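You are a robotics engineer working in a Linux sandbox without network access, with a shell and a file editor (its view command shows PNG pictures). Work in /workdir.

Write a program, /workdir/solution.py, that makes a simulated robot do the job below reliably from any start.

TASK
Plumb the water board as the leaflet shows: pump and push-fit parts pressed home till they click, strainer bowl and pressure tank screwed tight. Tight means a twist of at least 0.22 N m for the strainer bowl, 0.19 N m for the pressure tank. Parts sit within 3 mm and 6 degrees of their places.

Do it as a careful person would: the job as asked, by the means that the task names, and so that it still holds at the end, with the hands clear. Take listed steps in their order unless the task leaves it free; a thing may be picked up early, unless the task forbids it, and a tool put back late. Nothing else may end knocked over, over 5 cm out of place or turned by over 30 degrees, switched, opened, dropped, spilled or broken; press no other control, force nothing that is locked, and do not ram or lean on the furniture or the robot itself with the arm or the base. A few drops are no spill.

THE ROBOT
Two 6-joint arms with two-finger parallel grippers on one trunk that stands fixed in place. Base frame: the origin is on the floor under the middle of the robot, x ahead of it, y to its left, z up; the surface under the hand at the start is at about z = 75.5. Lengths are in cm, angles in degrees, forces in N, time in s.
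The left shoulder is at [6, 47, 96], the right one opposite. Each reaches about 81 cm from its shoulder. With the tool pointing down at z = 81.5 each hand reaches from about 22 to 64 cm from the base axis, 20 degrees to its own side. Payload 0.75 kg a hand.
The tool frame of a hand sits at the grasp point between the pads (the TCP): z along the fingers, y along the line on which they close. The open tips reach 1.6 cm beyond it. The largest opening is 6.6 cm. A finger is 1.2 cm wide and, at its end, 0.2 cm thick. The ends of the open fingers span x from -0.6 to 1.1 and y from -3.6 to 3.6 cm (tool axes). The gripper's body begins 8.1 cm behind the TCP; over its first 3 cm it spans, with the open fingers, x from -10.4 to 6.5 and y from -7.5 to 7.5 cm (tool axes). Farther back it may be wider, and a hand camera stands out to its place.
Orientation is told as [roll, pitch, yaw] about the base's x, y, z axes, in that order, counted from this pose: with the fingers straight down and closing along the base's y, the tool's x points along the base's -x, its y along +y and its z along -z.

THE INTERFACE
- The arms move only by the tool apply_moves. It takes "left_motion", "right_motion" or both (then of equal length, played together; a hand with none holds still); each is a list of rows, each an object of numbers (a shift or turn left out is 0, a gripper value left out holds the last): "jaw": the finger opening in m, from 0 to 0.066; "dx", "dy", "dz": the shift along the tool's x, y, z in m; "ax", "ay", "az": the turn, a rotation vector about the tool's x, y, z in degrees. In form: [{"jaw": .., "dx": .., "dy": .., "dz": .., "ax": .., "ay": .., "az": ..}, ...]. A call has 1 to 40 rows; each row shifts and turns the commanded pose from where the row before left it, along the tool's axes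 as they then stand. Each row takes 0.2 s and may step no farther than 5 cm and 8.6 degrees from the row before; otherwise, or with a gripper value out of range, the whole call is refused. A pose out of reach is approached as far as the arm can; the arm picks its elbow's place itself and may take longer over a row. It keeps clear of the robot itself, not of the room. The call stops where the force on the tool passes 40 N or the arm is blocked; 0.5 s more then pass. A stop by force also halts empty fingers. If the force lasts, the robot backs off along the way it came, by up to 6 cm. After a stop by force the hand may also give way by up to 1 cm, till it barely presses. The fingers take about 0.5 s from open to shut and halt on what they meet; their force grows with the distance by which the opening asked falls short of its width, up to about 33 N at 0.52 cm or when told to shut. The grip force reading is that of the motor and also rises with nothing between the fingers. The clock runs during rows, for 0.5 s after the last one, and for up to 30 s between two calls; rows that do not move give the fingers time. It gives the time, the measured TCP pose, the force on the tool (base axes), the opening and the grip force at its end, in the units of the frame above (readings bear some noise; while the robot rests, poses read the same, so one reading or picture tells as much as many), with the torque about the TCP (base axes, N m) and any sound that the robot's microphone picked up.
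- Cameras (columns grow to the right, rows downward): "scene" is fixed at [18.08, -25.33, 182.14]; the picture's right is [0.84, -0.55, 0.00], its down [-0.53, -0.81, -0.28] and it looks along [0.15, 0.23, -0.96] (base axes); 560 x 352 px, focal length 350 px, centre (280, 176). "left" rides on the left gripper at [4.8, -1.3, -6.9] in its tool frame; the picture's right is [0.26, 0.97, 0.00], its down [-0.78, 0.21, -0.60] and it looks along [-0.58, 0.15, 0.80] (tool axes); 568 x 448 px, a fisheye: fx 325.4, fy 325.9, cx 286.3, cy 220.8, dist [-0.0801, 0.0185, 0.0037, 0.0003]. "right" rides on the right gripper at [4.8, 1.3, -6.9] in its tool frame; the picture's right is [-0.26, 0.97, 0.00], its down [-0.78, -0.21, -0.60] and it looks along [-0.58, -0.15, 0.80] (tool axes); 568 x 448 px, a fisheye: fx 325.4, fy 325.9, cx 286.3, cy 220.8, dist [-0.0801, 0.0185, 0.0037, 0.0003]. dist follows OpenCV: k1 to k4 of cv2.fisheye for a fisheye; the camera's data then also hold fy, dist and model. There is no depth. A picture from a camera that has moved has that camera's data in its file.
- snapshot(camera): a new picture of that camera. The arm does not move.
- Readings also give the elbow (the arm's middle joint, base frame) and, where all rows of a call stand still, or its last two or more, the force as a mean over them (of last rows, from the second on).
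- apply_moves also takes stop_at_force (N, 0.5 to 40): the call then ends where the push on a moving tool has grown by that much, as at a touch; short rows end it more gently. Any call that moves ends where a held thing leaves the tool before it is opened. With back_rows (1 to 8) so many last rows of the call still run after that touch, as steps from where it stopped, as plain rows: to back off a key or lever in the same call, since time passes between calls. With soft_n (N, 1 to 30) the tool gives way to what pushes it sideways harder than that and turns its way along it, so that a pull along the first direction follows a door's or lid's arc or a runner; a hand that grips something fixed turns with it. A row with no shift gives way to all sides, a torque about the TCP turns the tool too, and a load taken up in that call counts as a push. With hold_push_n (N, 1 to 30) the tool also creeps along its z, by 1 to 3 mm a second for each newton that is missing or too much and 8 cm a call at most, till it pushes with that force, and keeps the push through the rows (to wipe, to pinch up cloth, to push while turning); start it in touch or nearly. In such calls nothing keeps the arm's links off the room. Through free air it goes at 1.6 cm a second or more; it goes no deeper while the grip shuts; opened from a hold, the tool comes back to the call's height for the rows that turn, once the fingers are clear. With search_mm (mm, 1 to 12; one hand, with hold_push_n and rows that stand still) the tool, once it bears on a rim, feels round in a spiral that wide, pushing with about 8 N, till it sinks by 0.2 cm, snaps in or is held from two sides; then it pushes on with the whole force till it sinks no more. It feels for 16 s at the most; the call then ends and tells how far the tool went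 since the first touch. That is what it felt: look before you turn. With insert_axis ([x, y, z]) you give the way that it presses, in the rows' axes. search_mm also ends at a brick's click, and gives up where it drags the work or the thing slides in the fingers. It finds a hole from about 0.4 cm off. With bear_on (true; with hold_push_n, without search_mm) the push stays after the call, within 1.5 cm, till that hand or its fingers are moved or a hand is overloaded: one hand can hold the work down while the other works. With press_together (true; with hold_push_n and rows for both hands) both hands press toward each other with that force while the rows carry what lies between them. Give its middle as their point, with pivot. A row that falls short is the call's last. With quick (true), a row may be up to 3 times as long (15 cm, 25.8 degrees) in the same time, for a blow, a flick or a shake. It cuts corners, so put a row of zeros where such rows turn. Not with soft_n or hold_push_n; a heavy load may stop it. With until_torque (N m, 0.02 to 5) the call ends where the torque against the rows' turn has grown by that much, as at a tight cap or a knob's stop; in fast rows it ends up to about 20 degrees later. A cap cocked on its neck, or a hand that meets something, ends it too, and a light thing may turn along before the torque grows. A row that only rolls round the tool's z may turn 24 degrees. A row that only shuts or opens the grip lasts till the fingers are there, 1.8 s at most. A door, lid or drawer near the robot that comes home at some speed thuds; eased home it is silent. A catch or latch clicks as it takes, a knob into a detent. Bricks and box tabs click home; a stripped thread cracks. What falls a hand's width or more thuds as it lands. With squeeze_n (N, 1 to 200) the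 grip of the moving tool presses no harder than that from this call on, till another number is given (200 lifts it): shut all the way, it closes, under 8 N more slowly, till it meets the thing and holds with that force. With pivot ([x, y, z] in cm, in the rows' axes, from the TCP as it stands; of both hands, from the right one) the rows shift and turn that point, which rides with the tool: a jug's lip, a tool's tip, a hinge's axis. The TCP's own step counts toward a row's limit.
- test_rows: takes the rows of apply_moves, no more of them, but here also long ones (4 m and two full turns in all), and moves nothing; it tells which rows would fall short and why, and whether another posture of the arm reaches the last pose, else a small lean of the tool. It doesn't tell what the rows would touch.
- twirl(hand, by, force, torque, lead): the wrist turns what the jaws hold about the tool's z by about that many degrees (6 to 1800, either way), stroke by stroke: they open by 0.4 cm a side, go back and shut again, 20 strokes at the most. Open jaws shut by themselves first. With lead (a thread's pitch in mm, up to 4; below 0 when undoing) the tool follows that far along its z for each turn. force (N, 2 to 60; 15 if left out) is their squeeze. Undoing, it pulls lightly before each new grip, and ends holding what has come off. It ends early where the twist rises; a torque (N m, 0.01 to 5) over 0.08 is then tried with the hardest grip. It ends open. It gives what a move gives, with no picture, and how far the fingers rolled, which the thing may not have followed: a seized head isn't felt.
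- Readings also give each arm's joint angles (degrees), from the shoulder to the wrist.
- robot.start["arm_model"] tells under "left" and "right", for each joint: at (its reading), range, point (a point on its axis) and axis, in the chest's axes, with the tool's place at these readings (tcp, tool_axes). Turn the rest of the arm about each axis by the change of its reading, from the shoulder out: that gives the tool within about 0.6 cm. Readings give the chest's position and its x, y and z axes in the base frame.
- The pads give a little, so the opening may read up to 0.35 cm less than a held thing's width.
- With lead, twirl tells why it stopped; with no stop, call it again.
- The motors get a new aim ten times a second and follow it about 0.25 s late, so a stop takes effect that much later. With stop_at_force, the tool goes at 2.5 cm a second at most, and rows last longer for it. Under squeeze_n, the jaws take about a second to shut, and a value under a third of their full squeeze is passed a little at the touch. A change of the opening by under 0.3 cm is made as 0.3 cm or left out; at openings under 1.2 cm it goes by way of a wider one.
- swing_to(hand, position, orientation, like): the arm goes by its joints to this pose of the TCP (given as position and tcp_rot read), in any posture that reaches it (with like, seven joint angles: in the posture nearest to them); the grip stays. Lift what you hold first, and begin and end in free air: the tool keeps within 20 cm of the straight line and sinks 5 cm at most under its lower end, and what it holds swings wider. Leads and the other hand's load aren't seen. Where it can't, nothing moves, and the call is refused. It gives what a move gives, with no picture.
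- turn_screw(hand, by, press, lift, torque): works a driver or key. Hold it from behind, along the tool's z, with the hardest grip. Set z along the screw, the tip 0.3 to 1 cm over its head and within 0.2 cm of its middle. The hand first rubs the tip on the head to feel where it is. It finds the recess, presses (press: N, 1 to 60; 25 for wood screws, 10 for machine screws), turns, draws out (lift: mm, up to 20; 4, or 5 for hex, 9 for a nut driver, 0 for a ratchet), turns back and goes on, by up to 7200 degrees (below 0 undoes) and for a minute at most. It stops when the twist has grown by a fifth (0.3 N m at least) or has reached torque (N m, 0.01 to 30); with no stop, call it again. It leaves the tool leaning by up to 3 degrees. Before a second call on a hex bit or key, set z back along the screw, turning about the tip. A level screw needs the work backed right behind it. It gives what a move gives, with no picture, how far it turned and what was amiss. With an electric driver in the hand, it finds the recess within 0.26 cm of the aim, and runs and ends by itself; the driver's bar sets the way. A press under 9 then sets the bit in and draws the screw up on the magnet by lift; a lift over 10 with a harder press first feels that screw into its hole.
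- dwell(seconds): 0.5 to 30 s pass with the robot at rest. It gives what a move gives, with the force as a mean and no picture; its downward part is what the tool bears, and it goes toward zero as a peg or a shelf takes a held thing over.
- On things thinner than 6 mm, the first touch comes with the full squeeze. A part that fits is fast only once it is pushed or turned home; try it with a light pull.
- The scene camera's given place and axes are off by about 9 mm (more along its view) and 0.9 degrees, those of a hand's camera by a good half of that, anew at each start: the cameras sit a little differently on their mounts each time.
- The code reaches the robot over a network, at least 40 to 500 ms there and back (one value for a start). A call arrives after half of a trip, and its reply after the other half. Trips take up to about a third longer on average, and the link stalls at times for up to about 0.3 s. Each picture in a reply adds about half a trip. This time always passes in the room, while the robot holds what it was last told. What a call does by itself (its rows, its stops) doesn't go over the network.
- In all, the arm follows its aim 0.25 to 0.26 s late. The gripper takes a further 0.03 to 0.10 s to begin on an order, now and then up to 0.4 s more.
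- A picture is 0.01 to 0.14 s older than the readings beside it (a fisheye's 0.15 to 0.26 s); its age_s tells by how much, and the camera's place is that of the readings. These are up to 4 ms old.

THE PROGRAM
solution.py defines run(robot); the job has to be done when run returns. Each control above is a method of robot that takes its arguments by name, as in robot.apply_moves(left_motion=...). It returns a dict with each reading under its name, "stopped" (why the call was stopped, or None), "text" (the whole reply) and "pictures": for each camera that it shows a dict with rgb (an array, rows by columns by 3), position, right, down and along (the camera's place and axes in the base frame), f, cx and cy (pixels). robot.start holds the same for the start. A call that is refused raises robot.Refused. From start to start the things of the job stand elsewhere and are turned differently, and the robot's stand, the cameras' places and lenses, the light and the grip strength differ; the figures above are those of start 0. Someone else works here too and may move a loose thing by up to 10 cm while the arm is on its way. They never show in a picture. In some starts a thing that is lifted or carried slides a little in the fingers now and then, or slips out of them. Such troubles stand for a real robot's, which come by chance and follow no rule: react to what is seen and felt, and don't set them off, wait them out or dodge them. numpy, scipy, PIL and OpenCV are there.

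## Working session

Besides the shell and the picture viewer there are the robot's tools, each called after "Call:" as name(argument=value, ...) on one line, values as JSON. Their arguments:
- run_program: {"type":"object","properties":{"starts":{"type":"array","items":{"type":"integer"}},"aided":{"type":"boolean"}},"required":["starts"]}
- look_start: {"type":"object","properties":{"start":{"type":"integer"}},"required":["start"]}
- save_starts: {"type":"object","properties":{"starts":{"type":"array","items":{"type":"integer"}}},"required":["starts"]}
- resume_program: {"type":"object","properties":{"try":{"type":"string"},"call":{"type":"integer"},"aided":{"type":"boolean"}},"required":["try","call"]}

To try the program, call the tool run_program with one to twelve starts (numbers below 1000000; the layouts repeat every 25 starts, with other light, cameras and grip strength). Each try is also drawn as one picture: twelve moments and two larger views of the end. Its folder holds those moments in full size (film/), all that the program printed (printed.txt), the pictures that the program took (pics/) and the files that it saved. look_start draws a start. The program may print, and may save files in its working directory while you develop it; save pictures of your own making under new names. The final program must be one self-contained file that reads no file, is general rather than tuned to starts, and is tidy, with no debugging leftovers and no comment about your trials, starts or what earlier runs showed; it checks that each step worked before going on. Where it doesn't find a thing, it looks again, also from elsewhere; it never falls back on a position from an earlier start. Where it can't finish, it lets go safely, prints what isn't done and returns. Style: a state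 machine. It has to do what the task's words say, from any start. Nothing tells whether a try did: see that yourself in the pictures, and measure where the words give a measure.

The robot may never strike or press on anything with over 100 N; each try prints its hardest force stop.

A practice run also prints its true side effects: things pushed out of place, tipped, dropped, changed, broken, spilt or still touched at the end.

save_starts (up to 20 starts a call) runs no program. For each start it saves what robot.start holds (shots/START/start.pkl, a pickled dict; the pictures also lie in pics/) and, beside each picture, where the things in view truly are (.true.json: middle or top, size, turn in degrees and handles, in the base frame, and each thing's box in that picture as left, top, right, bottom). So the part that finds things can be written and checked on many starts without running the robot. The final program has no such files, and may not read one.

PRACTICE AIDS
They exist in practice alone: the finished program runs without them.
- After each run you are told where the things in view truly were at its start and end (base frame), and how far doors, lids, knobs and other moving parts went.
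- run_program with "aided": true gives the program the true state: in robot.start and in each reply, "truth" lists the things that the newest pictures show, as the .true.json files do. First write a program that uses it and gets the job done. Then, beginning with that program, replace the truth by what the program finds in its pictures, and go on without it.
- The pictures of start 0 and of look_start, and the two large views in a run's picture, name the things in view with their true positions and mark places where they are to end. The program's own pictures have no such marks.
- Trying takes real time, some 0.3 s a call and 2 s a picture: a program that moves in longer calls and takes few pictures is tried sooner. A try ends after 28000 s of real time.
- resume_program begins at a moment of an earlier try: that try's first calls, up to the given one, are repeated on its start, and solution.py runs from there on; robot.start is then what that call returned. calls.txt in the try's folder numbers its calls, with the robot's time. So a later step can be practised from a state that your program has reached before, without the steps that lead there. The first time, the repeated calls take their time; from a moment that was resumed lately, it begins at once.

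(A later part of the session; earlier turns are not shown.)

```bash
cd /workdir; ls -R runs/004_start0; cut -c1-700 runs/004_start0/printed.txt; cat runs/004_start0/calls.txt | cut -c1-300
```

```text
runs/004_start0:
calls.txt
film
film.png
pics
printed.txt
solution.py

runs/004_start0/film:
00_0s.png
01_0s.png
02_5s.png
03_5s.png
04_5s.png
05_5s.png
06_6s.png
07_6s.png
08_6s.png
09_6s.png
10_6s.png
11_6s.png

runs/004_start0/pics:
000_left.json
000_left.png
000_right.json
000_right.png
000_scene.json
000_scene.png
006_right.json
006_right.png
009_right.json
009_right.png
011_right.json
011_right.png
012_scene.json
012_scene.png
/workdir/runs/004_start0 ['.link', 'solution.py', 'printed.txt', 'pics'] solution.py True 2
['Refused', 'start']
go right [ 45  -5 100] [0. 0. 0.] -> [42.64 -4.78 99.41] [0.4, -0.3, 0.0] F[-11.8, -12.2, -4.9] st=None pics=[] t=1.2 real=2.4
time: 1.2
left_position: [32.4, 35.26, 109.22]
left_tcp_rot: [0.2, 0.4, 0.0]
left_contact_force: [1.1, -1.9, 3.1]
left_ft_torque: [0.17, 0.21, 0.01]
left_width: 6.6
left_gripper_force: 0.0
left_joint angles: [24.0, -12.8, 0.0, 97.8, 0.0, 95.5, 24.0]
left_elbow: [5.3, 47.29, 126.61]
right_position: [42.64, -4.78, 99.41]
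right_tcp_rot: [0.4, -0.3, 0.0]
right_contact_force: [-11.8, -12.2, -4.9]
right_ft_torque: [0.18, -0.26, -0.06]
right_width: 6.6
right_gripper_force: 0.1
right_joint angles: [49.0, 52.0, 0.0, 19.4, 0.1, 108.2, 49.1]
right_elbow: [23.9, -26.39, 109.81]
right hand out of reach, approached as far as the arm can: row 3 (row 3: the arm is stretched; short by 2.4 cm and 0.0 degrees)
right joints allow a turn about the tool's z of: [120.0, -220.0]
chest position: [0.01, 0.0, 95.99]
chest axes: [[1.0, 0.0, 0.0], [0.0, 1.0, 0.0], [0.0, 0.0, 1.0]]
dict_keys(['stopped', 'text', 'time', 'left_position', 'left_tcp_rot', 'left_contact_force', 'left_ft_torque', 'left_width', 'left_gripper_force', 'left_joint angles', 'left_elbow', 'right_position', 'right_tcp_rot', 'right_contact_force', 'right_ft_torque', 'right_width', 'right_gripper_force', 'right_joint angles', 'right_elbow', 'right hand out of reach, approached as far as the arm can', "right joints allow a turn about the tool's z of", 'chest position', 'chest axes', 'truth', 'pictures'])
[42.65 -4.72 99.54] [0.6, -0.4, 0.0]
[42.66 -4.72 99.55] [0.6, -0.4, 0.0]
[42.66 -4.72 99.55] [0.6, -0.4, 0.0]
go right [ 55  -3 100] [  0. -20.   0.] -> [42.89 -4.81 99.46] [0.5, -0.6, -0.1] F[-0.3, 0.2, 2.1] st=None pics=[] t=4.3 real=1.6
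taken dict_keys(['stopped', 'text', 'taken', 'truth', 'pictures']) 2.0048489570617676
go right [60 -3 95] [  0. -30.  10.] -> [43.3  -4.66 99.42] [0.7, -1.6, 0.4] F[-0.5, 0.3, 2.3] st=None pics=[] t=5.3 real=1.8
go right [ 60  -3 100] [  0. -30.  10.] -> [43.55 -4.73 98.82] [0.2, -1.5, 0.4] F[1.0, 0.4, 1.0] st=None pics=[] t=6.2 real=1.6
[{'name': 'sealing ring', 'centre': [38.0, 33.0, 77.2], 'size': [5.0, 5.0, 0.4], 'yaw': -90.0, 'tilt': 0, 'foot_top_z': [77.0, 77.4]}, {'name': 'strainer screen', 'centre': [46.2, 22.2, 76.0], 'size': [2.4, 2.4, 4.0], 'yaw': -139.0, 'tilt': 0, 'foot_top_z': [74.0, 78.0]}, {'name': 'water pump', 'centre': [32.1, -33.2, 77.2], 'size': [15.6, 11.2, 6.4], 'yaw': -70.0, 'tilt': 0, 'foot_top_z': [74.0, 80.4]}, {'name': 'strainer bowl', 'centre': [31.0, 36.5, 78.6], 'size': [5.2, 5.2, 4.8], 'yaw': -90.0, 'tilt': 0, 'foot_top_z': [76.2, 81.0]}, {'name': 'long link pipe', 'centre': [49.1, -37.1, 77.0], 'size': [11.1, 2.1, 5.1], 'yaw': -83.0, 'tilt': 0, 'foot_top_z': [74.5, 79.6]}, {'name': 'short lin
1 1.2 s apply_moves
2 1.9 s apply_moves
3 2.7 s apply_moves
4 3.5 s apply_moves
5 4.3 s apply_moves
6 4.3 s snapshot
7 5.3 s apply_moves
8 5.4 s snapshot
9 6.2 s apply_moves
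10 6.2 s snapshot
11 6.3 s snapshot
```

View /workdir/runs/004_start0/film.png

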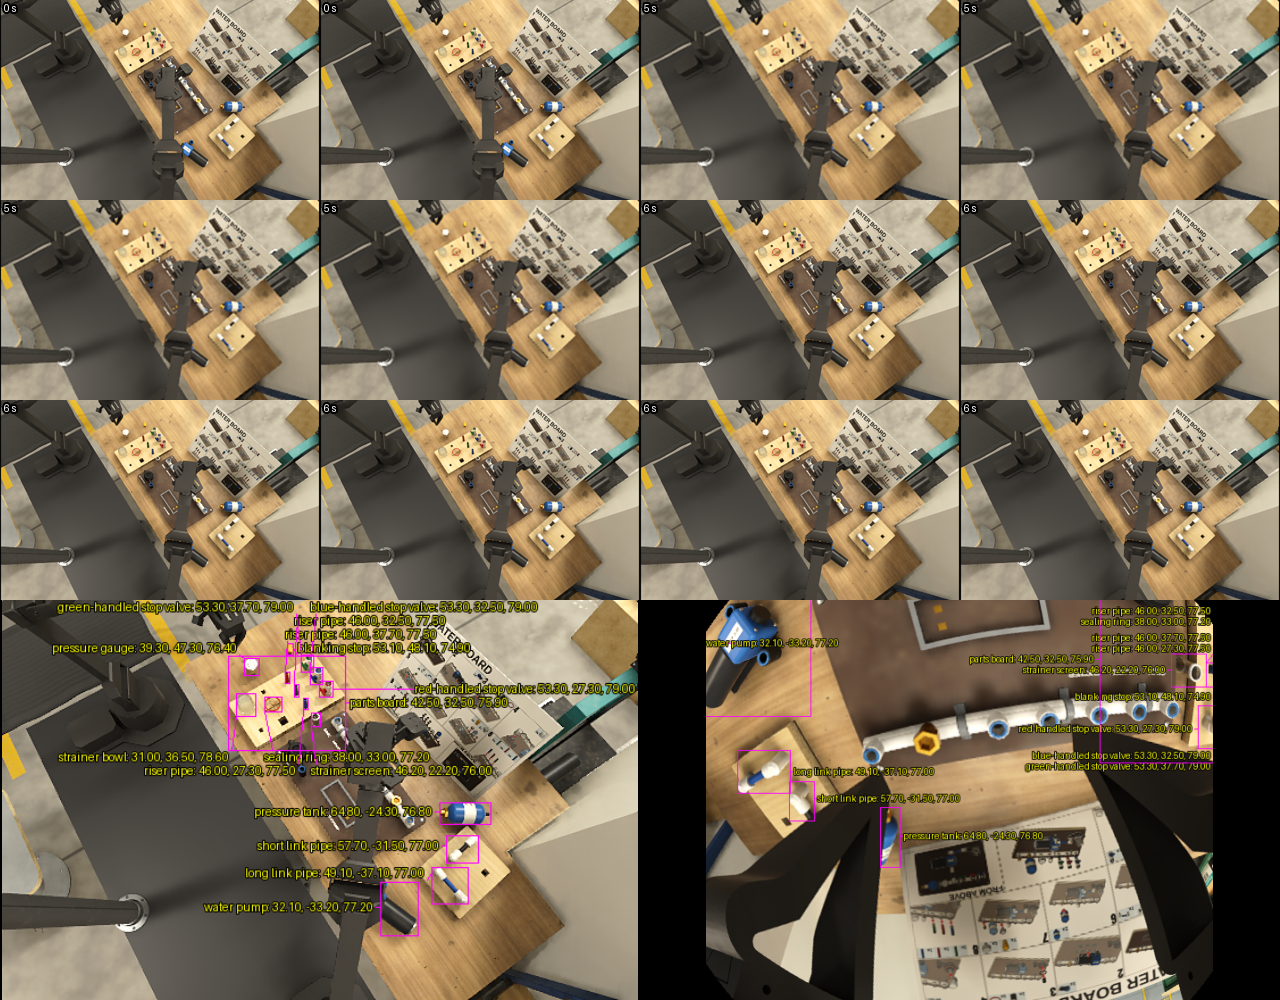

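```bash
cd /workdir; cat > dev/geo.py <<'E'
import numpy as np, cv2, json, pickle
from scipy.spatial.transform import Rotation as Rot
def camR(c): return np.array([c['right'],c['down'],c['along']],float).T
def proj(c,P,R=None,p=None):
    R=camR(c) if R is None else R; p=np.array(c['position']) if p is None else p
    q=(np.asarray(P,float)-p)@R
    if c.get('model')=='fisheye':
        r=np.hypot(q[...,0],q[...,1])+1e-12; th=np.arctan2(r,q[...,2]); k=c['dist']; t2=th*th
        d=th*(1+t2*(k[0]+t2*(k[1]+t2*(k[2]+t2*k[3]))))/r
        return np.stack([c['f']*d*q[...,0]+c['cx'],c['fy']*d*q[...,1]+c['cy']],-1)
    return np.stack([c['f']*q[...,0]/q[...,2]+c['cx'],c['f']*q[...,1]/q[...,2]+c['cy']],-1)
def ortho(c,z,x0,x1,y0,y1,s):
    xs=np.arange(x1,x0,-1/s); ys=np.arange(y1,y0,-1/s)
    P=np.stack(np.broadcast_arrays(xs[:,None],ys[None,:],z),-1)
    uv=proj(c,P).astype(np.float32)
    return cv2.remap(c['rgb'],uv[...,0],uv[...,1],cv2.INTER_CUBIC)
def start(i): return pickle.load(open(f'/workdir/shots/{i}/start.pkl','rb'))
def truth(i):
    d={}
    for c in ['scene','left','right']:
        for t in json.load(open(f'/workdir/shots/{i}/pics/000_{c}.true.json'))['things']:
            d[(t['name'],tuple(t['centre']))]=t
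    return list(d.values())
def save(name,im): cv2.imwrite(name,np.ascontiguousarray(im[...,::-1]))
def tile(ims,n):
    h=max(i.shape[0] for i in ims); w=max(i.shape[1] for i in ims)
    out=np.zeros((h*((len(ims)+n-1)//n),w*n,3),np.uint8)
    for k,i in enumerate(ims): out[k//n*h:k//n*h+i.shape[0],k%n*w:k%n*w+i.shape[1]]=i
    return out
E
cat > tmp/o.py <<'E'
import sys; sys.path.insert(0,'dev')
from geo import *
ims=[]
for i in range(25):
    s=start(i); c=s['pictures']['scene']
    print(i,c['position'],c['f'],c['rgb'].shape,s['arm_model']['left']['point'][1],s['arm_model']['right']['point'][1],s['chest position'],s['left_position'],s['right_position'],s['pictures']['left']['f'],s['pictures']['left']['dist'])
    im=ortho(c,76,15,95,-65,65,4.3).copy()
    for y in(47,-47): cv2.circle(im,(int((65-y)*4.3),int((95-6)*4.3)),int(60*4.3),(255,0,255),1)
    cv2.putText(im,str(i),(5,25),0,1,(255,255,0),2)
    ims.append(im)
save('tmp/m.png',tile(ims[:12],3)); save('tmp/m2.png',tile(ims[12:],3))
for i in range(25,40):
    s=start(i); c=s['pictures']['scene']
    print(i,c['position'],c['f'],c['rgb'].shape,s['left_position'],s['right_position'],[t['centre'] for t in truth(i) if t['name'] in('water pump','blanking stop')])
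E
python3 tmp/o.py
```

```text
0 [ 18.08 -25.33 182.14] 350.5 (352, 560, 3) [6.0, 47.0, 0.0] [6.0, -47.0, 0.0] [0.01, 0.0, 95.99] [32.4, 35.25, 109.23] [35.26, -2.63, 97.07] 325.4 [-0.0801  0.0185  0.0037  0.0003]
1 [ 27.05   7.26 189.16] 351.4 (352, 560, 3) [6.0, 47.0, 0.0] [6.0, -47.0, 0.0] [0.0, 0.0, 96.02] [37.37, 39.27, 100.16] [35.25, -3.12, 99.84] 325.4 [-0.0801  0.0185  0.0037  0.0003]
2 [ 23.9   73.29 142.56] 351.1 (352, 560, 3) [6.0, 47.0, 0.0] [6.0, -47.0, 0.0] [-0.01, -0.01, 96.0] [35.58, 22.01, 107.19] [34.39, -8.33, 99.37] 325.4 [-0.0801  0.0185  0.0037  0.0003]
3 [ 13.65 -36.32 214.68] 477.2 (352, 560, 3) [6.0, 47.0, 0.0] [6.0, -47.0, 0.0] [0.0, 0.0, 96.01] [30.88, 17.35, 108.35] [33.65, -10.88, 99.92] 325.4 [-0.0801  0.0185  0.0037  0.0003]
4 [ 18.71 -10.02 192.66] 471.3 (352, 560, 3) [6.0, 47.0, 0.0] [6.0, -47.0, 0.0] [-0.0, 0.0, 96.0] [35.0, 36.06, 107.08] [38.61, -62.75, 98.77] 325.4 [-0.0801  0.0185  0.0037  0.0003]
5 [ 19.82 -18.47 191.11] 404.3 (352, 560, 3) [6.0, 47.0, 0.0] [6.0, -47.0, 0.0] [-0.01, 0.01, 96.0] [36.34, 20.68, 102.9] [34.44, -8.12, 99.27] 325.4 [-0.0801  0.0185  0.0037  0.0003]
6 [ 21.6    3.53 185.29] 401.6 (352, 560, 3) [6.0, 47.0, 0.0] [6.0, -47.0, 0.0] [0.0, -0.0, 96.0] [36.72, 40.82, 106.14] [28.93, 1.78, 100.24] 325.4 [-0.0801  0.0185  0.0037  0.0003]
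7 [ 31.88   2.17 188.77] 400.1 (352, 560, 3) [6.0, 47.0, 0.0] [6.0, -47.0, 0.0] [-0.01, 0.01, 96.0] [36.65, 43.52, 102.31] [28.87, 2.57, 99.65] 325.4 [-0.0801  0.0185  0.0037  0.0003]
8 [ -3.28 -55.46 198.37] 483.6 (352, 560, 3) [6.0, 47.0, 0.0] [6.0, -47.0, 0.0] [0.0, -0.0, 96.02] [41.37, 42.06, 108.55] [35.31, -2.13, 97.07] 325.4 [-0.0801  0.0185  0.0037  0.0003]
9 [ 13.71 -18.54 180.26] 353.9 (352, 560, 3) [6.0, 47.0, 0.0] [6.0, -47.0, 0.0] [0.0, -0.02, 96.0] [33.63, 32.83, 107.68] [35.35, -1.37, 97.03] 325.4 [-0.0801  0.0185  0.0037  0.0003]
10 [ 24.97  -4.83 188.45] 346.0 (352, 560, 3) [6.0, 47.0, 0.0] [6.0, -47.0, 0.0] [0.01, 0.01, 95.99] [33.71, 43.1, 100.57] [28.9, 2.02, 100.2] 325.4 [-0.0801  0.0185  0.0037  0.0003]
11 [ 28.64 -12.01 186.92] 391.5 (352, 560, 3) [6.0, 47.0, 0.0] [6.0, -47.0, 0.0] [0.01, -0.01, 96.01] [35.6, 31.87, 108.89] [35.27, -2.81, 97.05] 325.4 [-0.0801  0.0185  0.0037  0.0003]
12 [ 23.71 -13.84 185.8 ] 312.2 (352, 560, 3) [6.0, 47.0, 0.0] [6.0, -47.0, 0.0] [0.0, 0.0, 96.0] [36.25, 40.96, 101.41] [35.37, 0.49, 97.01] 325.4 [-0.0801  0.0185  0.0037  0.0003]
13 [ -1.43 -22.5  215.12] 483.6 (352, 560, 3) [6.0, 47.0, 0.0] [6.0, -47.0, 0.0] [0.01, 0.02, 96.02] [38.96, 35.15, 106.09] [35.33, 0.99, 97.08] 325.4 [-0.0801  0.0185  0.0037  0.0003]
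14 [ 20.14 -22.47 183.23] 347.9 (352, 560, 3) [6.0, 47.0, 0.0] [6.0, -47.0, 0.0] [-0.01, -0.01, 96.0] [31.26, 35.42, 101.52] [35.16, -3.4, 97.15] 325.4 [-0.0801  0.0185  0.0037  0.0003]
15 [ 18.04  -2.25 191.66] 483.6 (352, 560, 3) [6.0, 47.0, 0.0] [6.0, -47.0, 0.0] [-0.0, -0.0, 95.99] [36.12, 32.19, 101.35] [35.29, -2.7, 97.08] 325.4 [-0.0801  0.0185  0.0037  0.0003]
16 [ 19.57   4.57 187.59] 466.2 (352, 560, 3) [6.0, 47.0, 0.0] [6.0, -47.0, 0.0] [-0.0, -0.0, 95.98] [44.47, 38.93, 100.08] [35.31, -2.67, 101.52] 325.4 [-0.0801  0.0185  0.0037  0.0003]
17 [  1.53   7.6  214.43] 483.6 (352, 560, 3) [6.0, 47.0, 0.0] [6.0, -47.0, 0.0] [-0.0, 0.01, 95.99] [41.68, 40.79, 110.07] [35.32, -1.48, 97.05] 325.4 [-0.0801  0.0185  0.0037  0.0003]
18 [ 24.08 -80.31 152.61] 306.3 (352, 560, 3) [6.0, 47.0, 0.0] [6.0, -47.0, 0.0] [0.0, 0.0, 95.99] [29.78, 74.39, 100.46] [34.03, -9.77, 102.9] 325.4 [-0.0801  0.0185  0.0037  0.0003]
19 [-58.8   94.51 195.39] 483.6 (352, 560, 3) [6.0, 47.0, 0.0] [6.0, -47.0, 0.0] [0.02, 0.01, 96.01] [38.96, 41.29, 108.6] [35.37, 1.14, 97.02] 325.4 [-0.0801  0.0185  0.0037  0.0003]
20 [ 22.17  -3.35 190.37] 442.8 (352, 560, 3) [6.0, 47.0, 0.0] [6.0, -47.0, 0.0] [-0.0, 0.01, 96.01] [40.66, 38.03, 108.75] [28.98, -0.58, 104.33] 325.4 [-0.0801  0.0185  0.0037  0.0003]
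21 [  7.33 -19.05 182.54] 471.3 (352, 560, 3) [6.0, 47.0, 0.0] [6.0, -47.0, 0.0] [-0.02, -0.0, 96.0] [35.52, 22.18, 100.99] [26.54, -11.67, 108.58] 325.4 [-0.0801  0.0185  0.0037  0.0003]
22 [  6.13   1.69 182.35] 483.6 (352, 560, 3) [6.0, 47.0, 0.0] [6.0, -47.0, 0.0] [-0.0, 0.01, 96.0] [33.6, 40.23, 103.79] [35.12, -3.84, 97.1] 325.4 [-0.0801  0.0185  0.0037  0.0003]
23 [ 24.05  -0.91 196.84] 474.6 (352, 560, 3) [6.0, 47.0, 0.0] [6.0, -47.0, 0.0] [-0.0, -0.01, 96.0] [24.85, 77.92, 99.17] [35.15, -3.82, 97.13] 325.4 [-0.0801  0.0185  0.0037  0.0003]
24 [ 26.34 -32.09 185.27] 314.5 (352, 560, 3) [6.0, 47.0, 0.0] [6.0, -47.0, 0.0] [0.0, 0.02, 96.0] [35.95, 21.51, 105.4] [34.38, -8.53, 99.19] 325.4 [-0.0801  0.0185  0.0037  0.0003]
25 [ 27.04 -30.91 181.8 ] 331.3 (352, 560, 3) [31.04, 28.12, 110.27] [35.34, -1.27, 97.06] [[32.1, -33.2, 77.2], [53.1, 48.1, 74.9]]
26 [ 26.84 -18.06 187.56] 291.9 (352, 560, 3) [37.32, 36.81, 108.26] [29.01, 0.58, 104.23] [[40.6, -39.6, 77.2], [71.5, 40.7, 74.9]]
27 [ 21.98  48.38 192.28] 369.9 (352, 560, 3) [27.68, 75.98, 98.15] [28.51, -4.97, 105.52] [[40.6, -38.9, 77.2], [35.8, 7.3, 74.9]]
28 [ 22.61 -24.17 182.28] 329.0 (352, 560, 3) [32.31, 14.55, 100.76] [34.23, -8.89, 97.19] [[35.4, -49.7, 77.2], [50.0, 28.6, 74.9]]
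29 [ 22.37 -23.98 192.  ] 414.6 (352, 560, 3) [38.78, 34.04, 106.76] [38.53, -62.69, 96.33] [[37.1, -30.5, 77.2], [64.0, 17.5, 74.9]]
30 [ 12.57  -7.67 189.37] 472.3 (352, 560, 3) [43.86, 28.96, 100.04] [38.79, -15.62, 97.27] [[35.1, -50.3, 77.2], [33.8, 4.2, 74.9]]
31 [  8.6   85.58 146.44] 305.9 (352, 560, 3) [35.78, 38.75, 109.72] [35.39, -0.28, 97.08] [[33.4, -21.1, 77.2], [28.9, 23.4, 74.9]]
32 [ 31.16  16.32 188.55] 295.6 (352, 560, 3) [33.68, 47.01, 103.04] [28.84, 2.79, 97.02] [[40.3, -27.4, 77.2], [33.3, 46.3, 74.9]]
33 [ 18.76 -28.36 190.75] 370.6 (352, 560, 3) [40.56, 33.99, 100.48] [38.79, -62.15, 95.53] [[35.0, -34.7, 77.2], [50.9, 47.2, 74.9]]
34 [ 29.82  -3.47 186.57] 413.0 (352, 560, 3) [32.78, 33.67, 108.6] [35.31, -2.48, 97.08] [[34.3, -36.2, 77.2], [45.6, 44.4, 74.9]]
35 [  2.24  93.89 180.41] 483.6 (352, 560, 3) [35.3, 41.39, 107.22] [28.92, 1.62, 97.12] [[34.8, -31.5, 77.2], [31.7, 27.8, 74.9]]
36 [ 15.2  -10.51 183.36] 428.4 (352, 560, 3) [36.21, 27.78, 105.18] [34.74, -6.56, 97.12] [[40.4, -31.1, 77.2], [70.6, 46.9, 74.9]]
37 [ 19.58 -10.79 185.61] 416.0 (352, 560, 3) [33.05, 31.17, 101.85] [35.3, -2.38, 99.5] [[31.1, -33.1, 77.2], [56.9, 20.6, 74.9]]
38 [ 25.63  -6.15 188.99] 419.8 (352, 560, 3) [40.69, 38.15, 106.43] [35.23, -3.14, 99.82] [[33.8, -27.4, 77.2], [71.1, 37.3, 74.9]]
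39 [ 26.37   7.87 187.  ] 281.7 (352, 560, 3) [40.93, 41.73, 103.77] [35.32, 1.01, 97.03] [[35.2, -34.1, 77.2], [71.5, 31.5, 74.9]]
```

View /workdir/tmp/m.png

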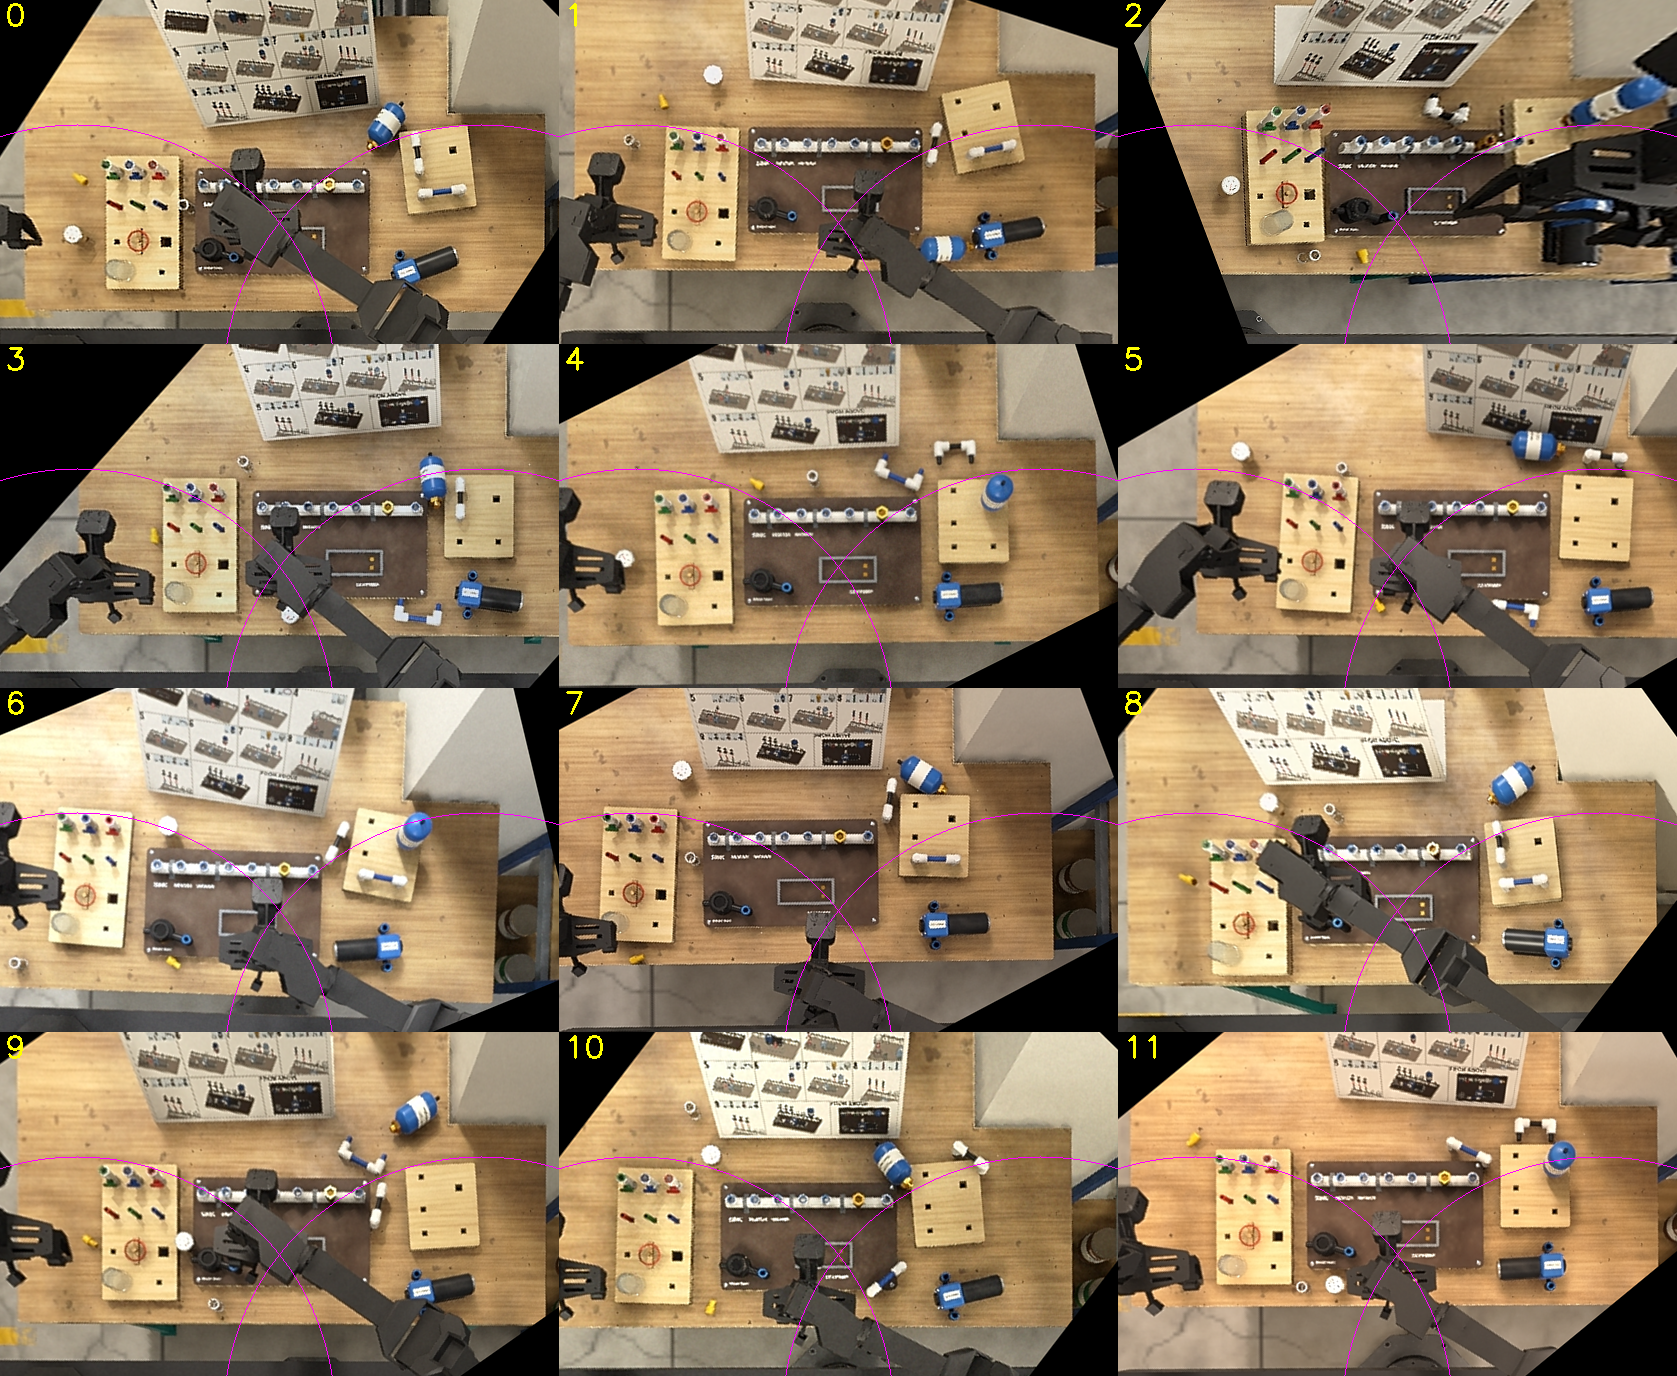

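View /workdir/tmp/m2.png

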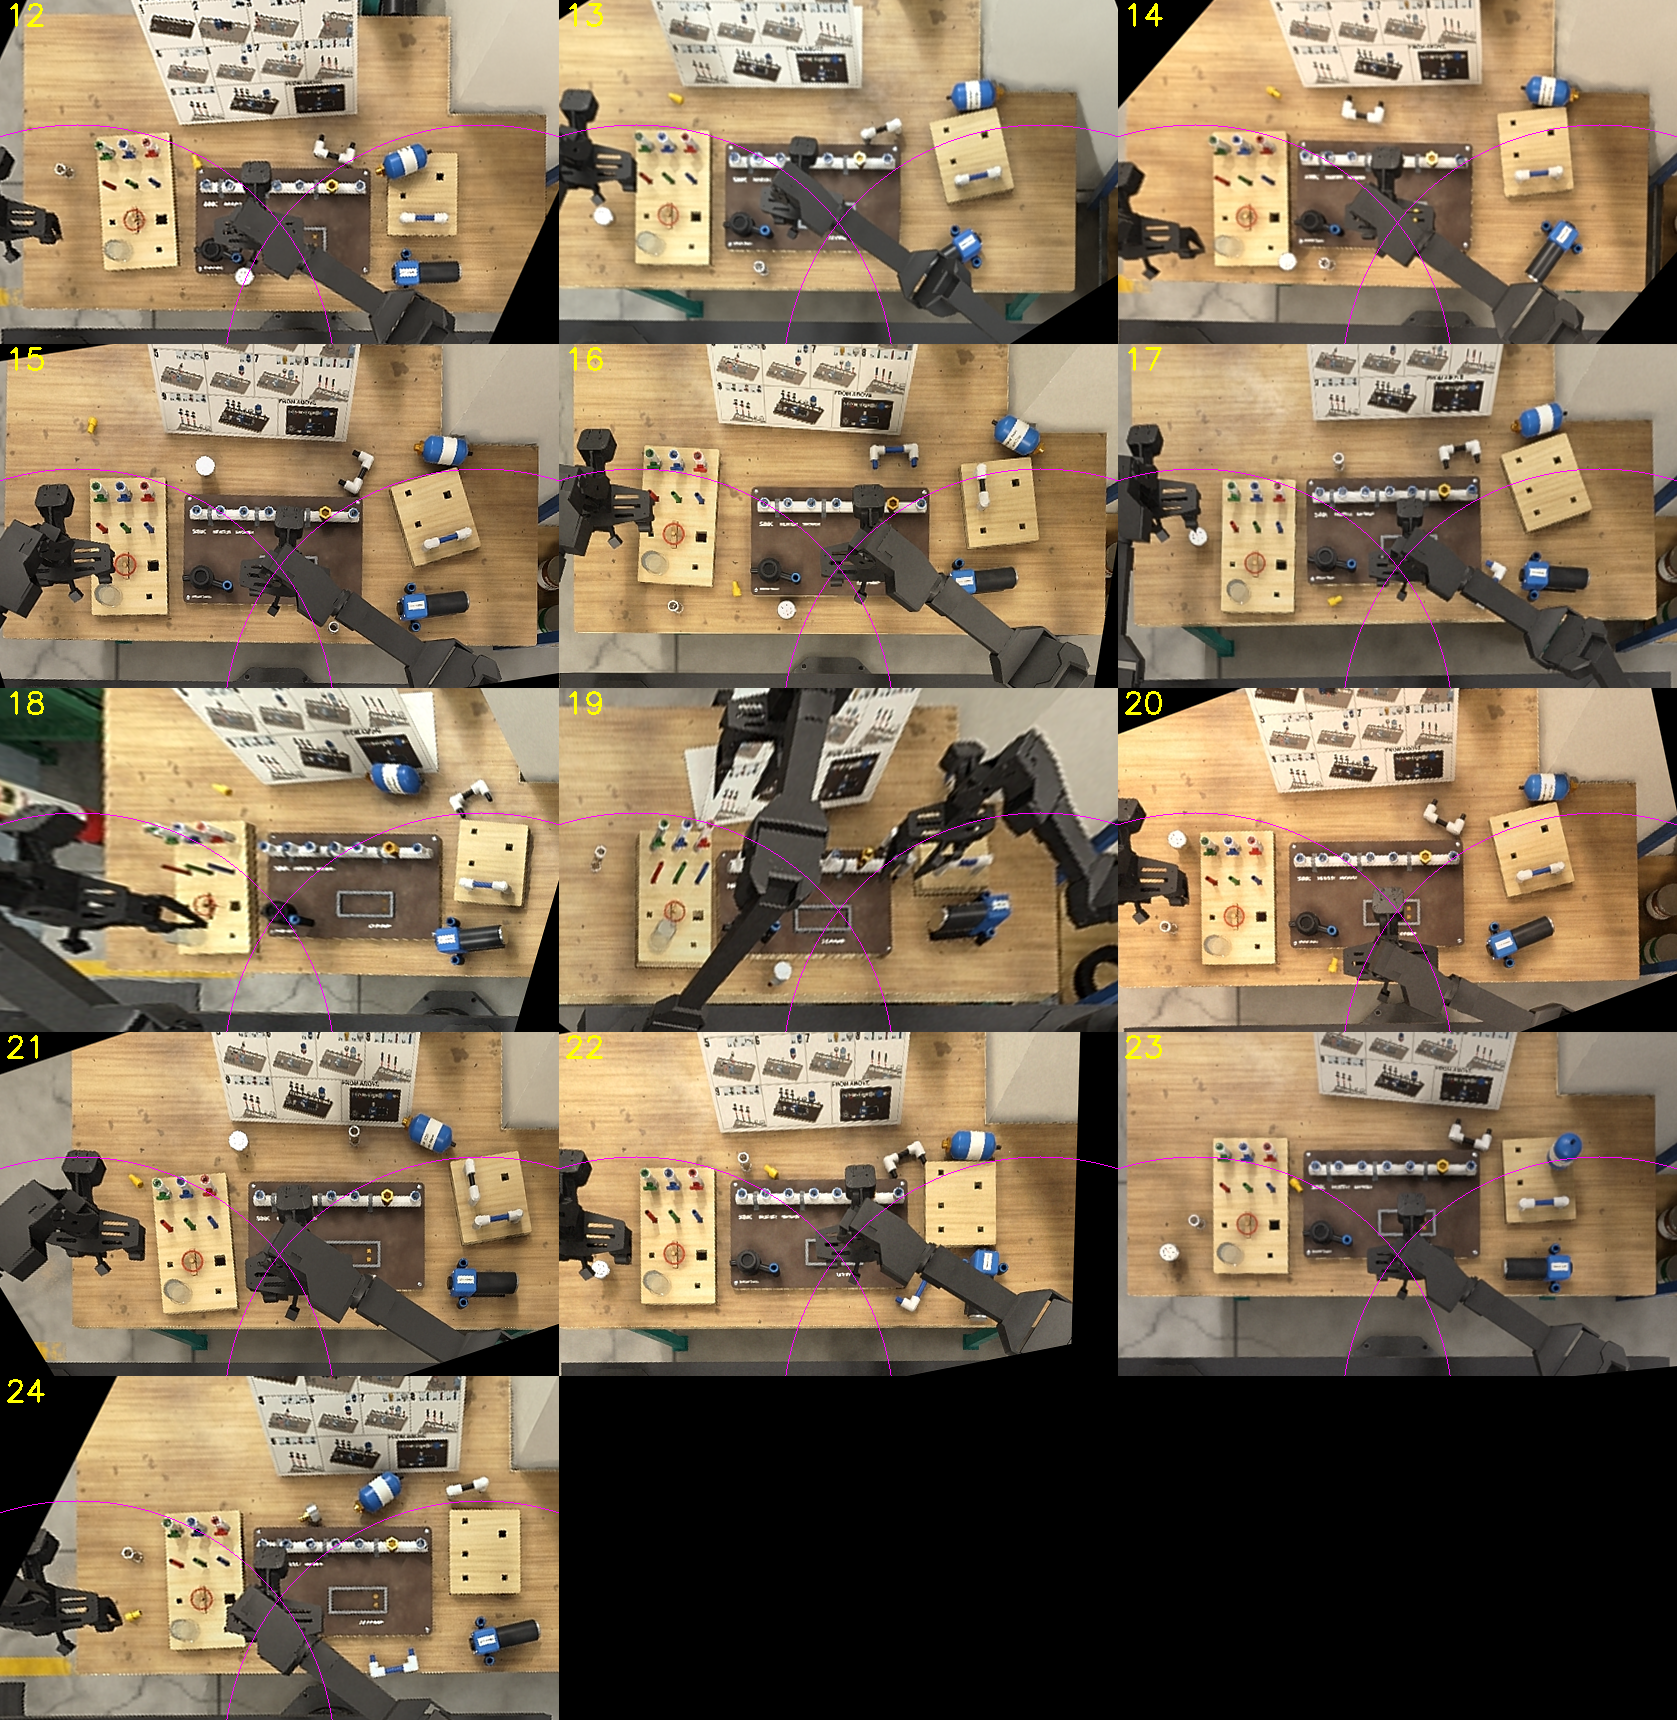

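```bash
cd /workdir; cat > dev/lib0.py <<'E'
import numpy as np, time, os, json, pickle
from scipy.spatial.transform import Rotation as Rot
R0=np.diag([-1.,1,-1])
def rx(a): return Rot.from_euler('x',a,degrees=True).as_matrix()
def ry(a): return Rot.from_euler('y',a,degrees=True).as_matrix()
def rz(a): return Rot.from_euler('z',a,degrees=True).as_matrix()
def rpy2R(r): return Rot.from_euler('xyz',r,degrees=True).as_matrix()@R0
def R2rpy(R): return Rot.from_matrix(R@R0).as_euler('xyz',degrees=True)
SH={'left':np.array([6,47,96.]),'right':np.array([6,-47,96.])}
SG={'left':-1,'right':1}
L1=np.hypot(30,6);L2=30.;L3=19.97;E0=np.degrees(np.arctan2(30,6));C=ry(-90)@R0
def fk(h,q):
    s=SG[h]; A=rz(s*q[0]); e=SH[h]+A@ry(q[1]-E0)@[L1,0,0]; B=A@ry(q[1]+q[2]-90)
    w=e+B@[L2,0,0]; R=B@rx(s*q[3])@ry(q[4])@rx(s*q[5])@C
    return w+L3*R[:,2],R
def ik(h,p,R):
    s=SG[h]; w=p-L3*R[:,2]-SH[h]; hd=np.degrees(np.arctan2(w[1],w[0])); d=np.linalg.norm(w)
    if d>60.3: return None
    el=np.degrees(np.arcsin(w[2]/d)); a=np.degrees(np.arccos((L1*L1+d*d-L2*L2)/(2*L1*d))); b=np.degrees(np.arccos((L2*L2+d*d-L1*L1)/(2*L2*d)))
    q2=E0-el-a; q4=90-q2-(el-b)
    M=(rz(hd)@ry(q2+q4-90)).T@R@C.T
    e=Rot.from_matrix(M).as_euler('XYX',degrees=True)
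    return np.array([s*hd,q2,q4,s*e[0],e[1],s*e[2]])
def tilted(h,p,tilt,roll=0,hd=None):
    if hd is None: hd=np.degrees(np.arctan2(p[1]-SH[h][1],p[0]-SH[h][0]))
    return rz(hd)@ry(-tilt)@R0@rz(roll)
class Bot:
    def __init__(s,robot):
        s.r=robot; s.last=robot.start; s.log=[]
        s.cmd={h:s.pose(h) for h in('left','right')}
    def pose(s,h): return np.array(s.last[h+'_position'],float),rpy2R(s.last[h+'_tcp_rot'])
    def rows(s,p0,R0_,p1,R1,step=4.0,ang=8.0,nmin=1):
        rv=Rot.from_matrix(R0_.T@R1).as_rotvec()
        n=max(nmin,int(np.ceil(np.linalg.norm(p1-p0)/step)),int(np.ceil(np.degrees(np.linalg.norm(rv))/ang)))
        out=[];R=R0_
        for i in range(n):
            d=R.T@(p1-p0)/n/100; a=np.degrees(rv)/n
            out.append(dict(dx=d[0],dy=d[1],dz=d[2],ax=a[0],ay=a[1],az=a[2]))
            R=R@Rot.from_rotvec(rv/n).as_matrix()
        return [{k:float(v) for k,v in r.items()} for r in out]
    def go(s,h,p,R,jaw=None,frm='meas',step=4.0,still=0,**kw):
        p0,Rs=s.pose(h) if frm=='meas' else s.cmd[h]
        rows=s.rows(p0,Rs,np.array(p,float),R,step)+[{}]*still
        if jaw is not None: rows[0]['jaw']=jaw/100
        t=time.time()
        s.last=s.r.apply_moves(**{h+'_motion':rows},**kw)
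        s.cmd[h]=(np.array(p,float),R)
        q,Q=s.pose(h)
        print(f'go {h} {np.round(p,2)} err {np.round(q-p,2)} {np.round(Rot.from_matrix(Q@R.T).as_rotvec(degrees=True),1)} F{s.last[h+"_contact_force"]} w={s.last[h+"_width"]} st={s.last["stopped"]} t={s.last["time"]} real={time.time()-t:.1f}',[ (k,v) for k,v in s.last.items() if 'reach' in k or 'sound' in k])
        return s.last
    def snap(s,h,tag=''):
        r=s.r.snapshot(camera=h); c=r['pictures'][h]
        d={k:v for k,v in s.last.items() if k not in('pictures','text')}
        s.log.append(dict(tag=tag,hand=h,cam=c,read=d,truth=r.get('truth')))
        pickle.dump(s.log,open('log.pkl','wb'))
        return c
E
python3 - <<'E'
import sys; sys.path.insert(0,'dev')
from lib0 import *; from geo import *
for i in (0,4,18):
  s=start(i)
  for h in SH:
    q=np.array(s['arm_model'][h]['at'])[[0,1,3,4,5,6]]; p,R=fk(h,q); print(p-s[h+'_position'],R2rpy(R)-s[h+'_tcp_rot'],ik(h,p,R))
E
cat > solution.py <<'E'
import sys; sys.path.insert(0,'/workdir/dev')
from lib0 import *
def run(robot):
    b=Bot(robot); h='right'
    def g(p,t,roll=0,hd=None,**k):
        p=np.array(p,float); R=tilted(h,p,t,roll,hd); print(ik(h,p,R)); b.go(h,p,R,still=2,**k)
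    g([45,-10,100],30,0,20)
    g([60,-12,98],45,0,10); b.snap(h)
    g([60,-12,98],45,0,10); g([60,-12,98],45,0,10)
    g([66,-13,90],45,0,10); b.snap(h)
    g([66,-13,101],45,0,10); b.snap(h)
    g([64,-4,101],55,0,20); b.snap(h)
    g([64,-4,92],55,0,20); b.snap(h)
    g([50,-20,100],30,0,20)
    h='left'
    g([50,20,102],45,0,-20)
    g([66,9,102],50,0,-15); b.snap(h)
    g([66,9,90],50,0,-15); b.snap(h)
E
```

```text
[ 0.02964495 -0.03555322  0.01034989] [ 0.01637964  0.06193075 -0.05820837] [ 2.404e+01 -1.275e+01  9.773e+01 -1.000e-02  9.553e+01  2.398e+01]
[ 0.00672298  0.02795197 -0.03161026] [0.04456325 0.02548076 0.07766614] [5.660e+01 3.897e+01 4.825e+01 2.000e-02 9.370e+01 5.642e+01]
[ 0.04989252 -0.01388015  0.02195515] [-0.02216536  0.01117292 -0.08266342] [20.57 -8.95 97.99  0.14 91.56 20.39]
[ 0.02801605 -0.02460627  0.01100135] [0.04441797 0.07601213 0.0183832 ] [-2.579e+01  3.470e+00  9.972e+01 -1.000e-02  7.900e+01 -2.579e+01]
[ 0.02769039  0.04066731 -0.00317129] [ 0.0298219   0.0490715  -0.01691688] [-4.905e+01  2.890e+00  9.718e+01  1.000e-02  8.200e+01 -4.905e+01]
[ 0.01005567  0.04608361 -0.00173652] [0.02190778 0.06240191 0.04872095] [5.304e+01 2.230e+01 6.505e+01 2.000e-02 9.339e+01 5.289e+01]
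```

Call:
run_program(starts=[0])

```text
start 0: the program ran to its end; ended at 21 s after 19 calls; force stops 0; side effects: none; picture: runs/005_start0/film.png
truly, at the start (base frame, cm): sealing ring middle [38.0, 33.0, 77.2], turned -90.0 degrees; strainer screen middle [46.2, 22.2, 76.0], turned -139.0 degrees; water pump middle [32.1, -33.2, 77.2], turned -70.0 degrees; strainer bowl middle [31.0, 36.5, 78.6], turned -90.0 degrees; long link pipe middle [49.1, -37.1, 77.0], turned -83.0 degrees; short link pipe middle [57.7, -31.5, 77.0], turned -83.0 degrees; pressure tank middle [64.8, -24.3, 76.8], turned -35.0 degrees; pressure gauge middle [39.3, 47.3, 76.4], turned -74.0 degrees; blanking stop middle [53.1, 48.1, 74.9], turned 56.0 degrees; riser pipe middle [46.0, 27.3, 77.5], turned -90.0 degrees; riser pipe middle [46.0, 37.7, 77.5], turned -90.0 degrees; riser pipe middle [46.0, 32.5, 77.5], turned -90.0 degrees; blue-handled stop valve middle [53.3, 32.5, 79.0], turned -90.0 degrees; red-handled stop valve middle [53.3, 27.3, 79.0], turned -90.0 degrees; green-handled stop valve middle [53.3, 37.7, 79.0], turned -90.0 degrees; parts board middle [42.5, 32.5, 75.9], turned -90.0 degrees
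truly, at the end (base frame, cm): sealing ring middle [38.0, 33.0, 77.2], turned -90.0 degrees; strainer screen middle [46.2, 22.2, 76.0], turned -139.0 degrees; water pump middle [32.1, -33.2, 77.2], turned -70.0 degrees; strainer bowl middle [31.0, 36.5, 78.6], turned -90.0 degrees; long link pipe middle [49.1, -37.1, 77.0], turned -83.0 degrees; short link pipe middle [57.7, -31.5, 77.0], turned -83.0 degrees; pressure tank middle [64.8, -24.3, 76.8], turned -35.0 degrees; blanking stop middle [53.1, 48.1, 74.9], turned 56.0 degrees; riser pipe middle [46.0, 27.3, 77.5], turned -90.0 degrees; riser pipe middle [46.0, 32.5, 77.5], turned -90.0 degrees; blue-handled stop valve middle [53.3, 32.5, 79.0], turned -90.0 degrees; red-handled stop valve middle [53.3, 27.3, 79.0], turned -90.0 degrees; green-handled stop valve middle [53.3, 37.7, 79.0], turned -90.0 degrees; leaflet middle [77.4, -1.0, 87.3], turned -83.0 degrees; parts board middle [55.0, -36.4, 75.1], turned -83.0 degrees; parts board middle [42.5, 32.5, 75.9], turned -90.0 degrees
[ 48.59225306  18.56411371  81.48412773 -17.13466647  54.31056088
  35.46453652]
go right [ 45. -10. 100.] err [-0.06  0.12 -1.09] [-0.4  1.1 -0.2] F[11.4, 13.3, 1.9] w=6.6 st=None t=2.0 real=4.2 []
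[ 39.0696387   34.86472189  64.85401785 -30.10213265  43.23665492
  44.35558923]
go right [ 60. -12.  98.] err [-0.61 -0.16  2.  ] [ 0.8 -0.8  0.3] F[-12.5, -9.7, -1.4] w=6.6 st=None t=3.7 real=3.0 []
[ 39.0696387   34.86472189  64.85401785 -30.10213265  43.23665492
  44.35558923]
go right [ 60. -12.  98.] err [ 0.14 -0.01 -0.03] [ 0.1 -0.1 -0.2] F[-14.1, -10.4, -0.9] w=6.6 st=None t=5.0 real=2.3 []
[ 39.0696387   34.86472189  64.85401785 -30.10213265  43.23665492
  44.35558923]
go right [ 60. -12.  98.] err [ 0.17  0.   -0.02] [ 0.1 -0.2 -0.2] F[-11.3, -9.1, 0.3] w=6.6 st=None t=6.2 real=2.3 []
[ 34.38897735  49.30552835  53.97319806 -28.38820578  37.88891001
  40.8742889 ]
go right [ 66. -13.  90.] err [ 0.1   0.34 -0.35] [-0.1  0.2  0.2] F[-16.7, -11.3, 1.0] w=6.6 st=None t=7.7 real=3.2 []
[ 34.38897735  46.90947569  37.33602893 -20.8133849   55.25935874
  29.99825414]
go right [ 66. -13. 101.] err [ 0.44  0.16 -1.09] [-0.3  0.8  0.2] F[-13.6, -9.3, -6.2] w=6.6 st=None t=9.4 real=3.2 []
[ 41.26614933  49.68161129  37.22664047 -25.82491247  43.00237217
  32.0745905 ]
go right [ 64.  -4. 101.] err [-0.05 -0.37 -1.46] [-1.   0.9 -0.5] F[20.1, 18.5, 1.7] w=6.6 st=None t=11.1 real=2.6 []
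[ 41.26614933  52.12999017  49.84669263 -36.42075295  30.02806773
  45.15438211]
go right [64. -4. 92.] err [0.35 0.26 3.33] [ 1.7 -2.1  0.1] F[3.7, 2.7, 3.9] w=6.6 st=None t=12.6 real=2.5 []
[34.26688872 13.04702657 89.61604383 -9.46967806 48.4984663  18.72628005]
go right [ 50. -20. 100.] err [ 0.09  0.29 -1.49] [-0.5  1.   0.5] F[12.6, 8.1, -1.8] w=6.6 st=None t=14.8 real=4.7 []
[ 35.80821586   6.35668421 101.16165024 -22.30696716  30.49704168
  30.7901467 ]
go left [ 50.  20. 102.] err [0.13 0.24 0.19] [0.2 0.1 0.2] F[-5.8, 4.5, 0.8] w=6.6 st=None t=17.2 real=4.9 []
[ 36.96957724  50.28301447  31.51122552 -21.23312231  52.30927722
  27.90004869]
go left [ 66.   9. 102.] err [ 0.32 -0.44 -0.4 ] [ 0.2 -0.1 -0.1] F[-19.0, 15.7, -5.1] w=6.6 st=None t=19.2 real=3.6 []
[ 36.96957724  52.21189678  50.89709973 -31.65117675  33.10300475
  41.84800292]
go left [66.  9. 90.] err [-0.53  0.04 -0.89] [ 0.6  0.9 -0. ] F[11.6, -8.9, 0.0] w=6.6 st=None t=20.9 real=2.6 []
```

```bash
cd /workdir; python3 - <<'E'
import sys; sys.path.insert(0,'dev')
from geo import *
L=pickle.load(open('runs/005_start0/log.pkl','rb'))
ims=[cv2.resize(l['cam']['rgb'][::-1,::-1],None,fx=1.75,fy=1.75,interpolation=cv2.INTER_CUBIC) for l in L]
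save('tmp/m.png',tile([ims[i] for i in (1,2,5,6)],2))
E
```

```text
(no output)
```

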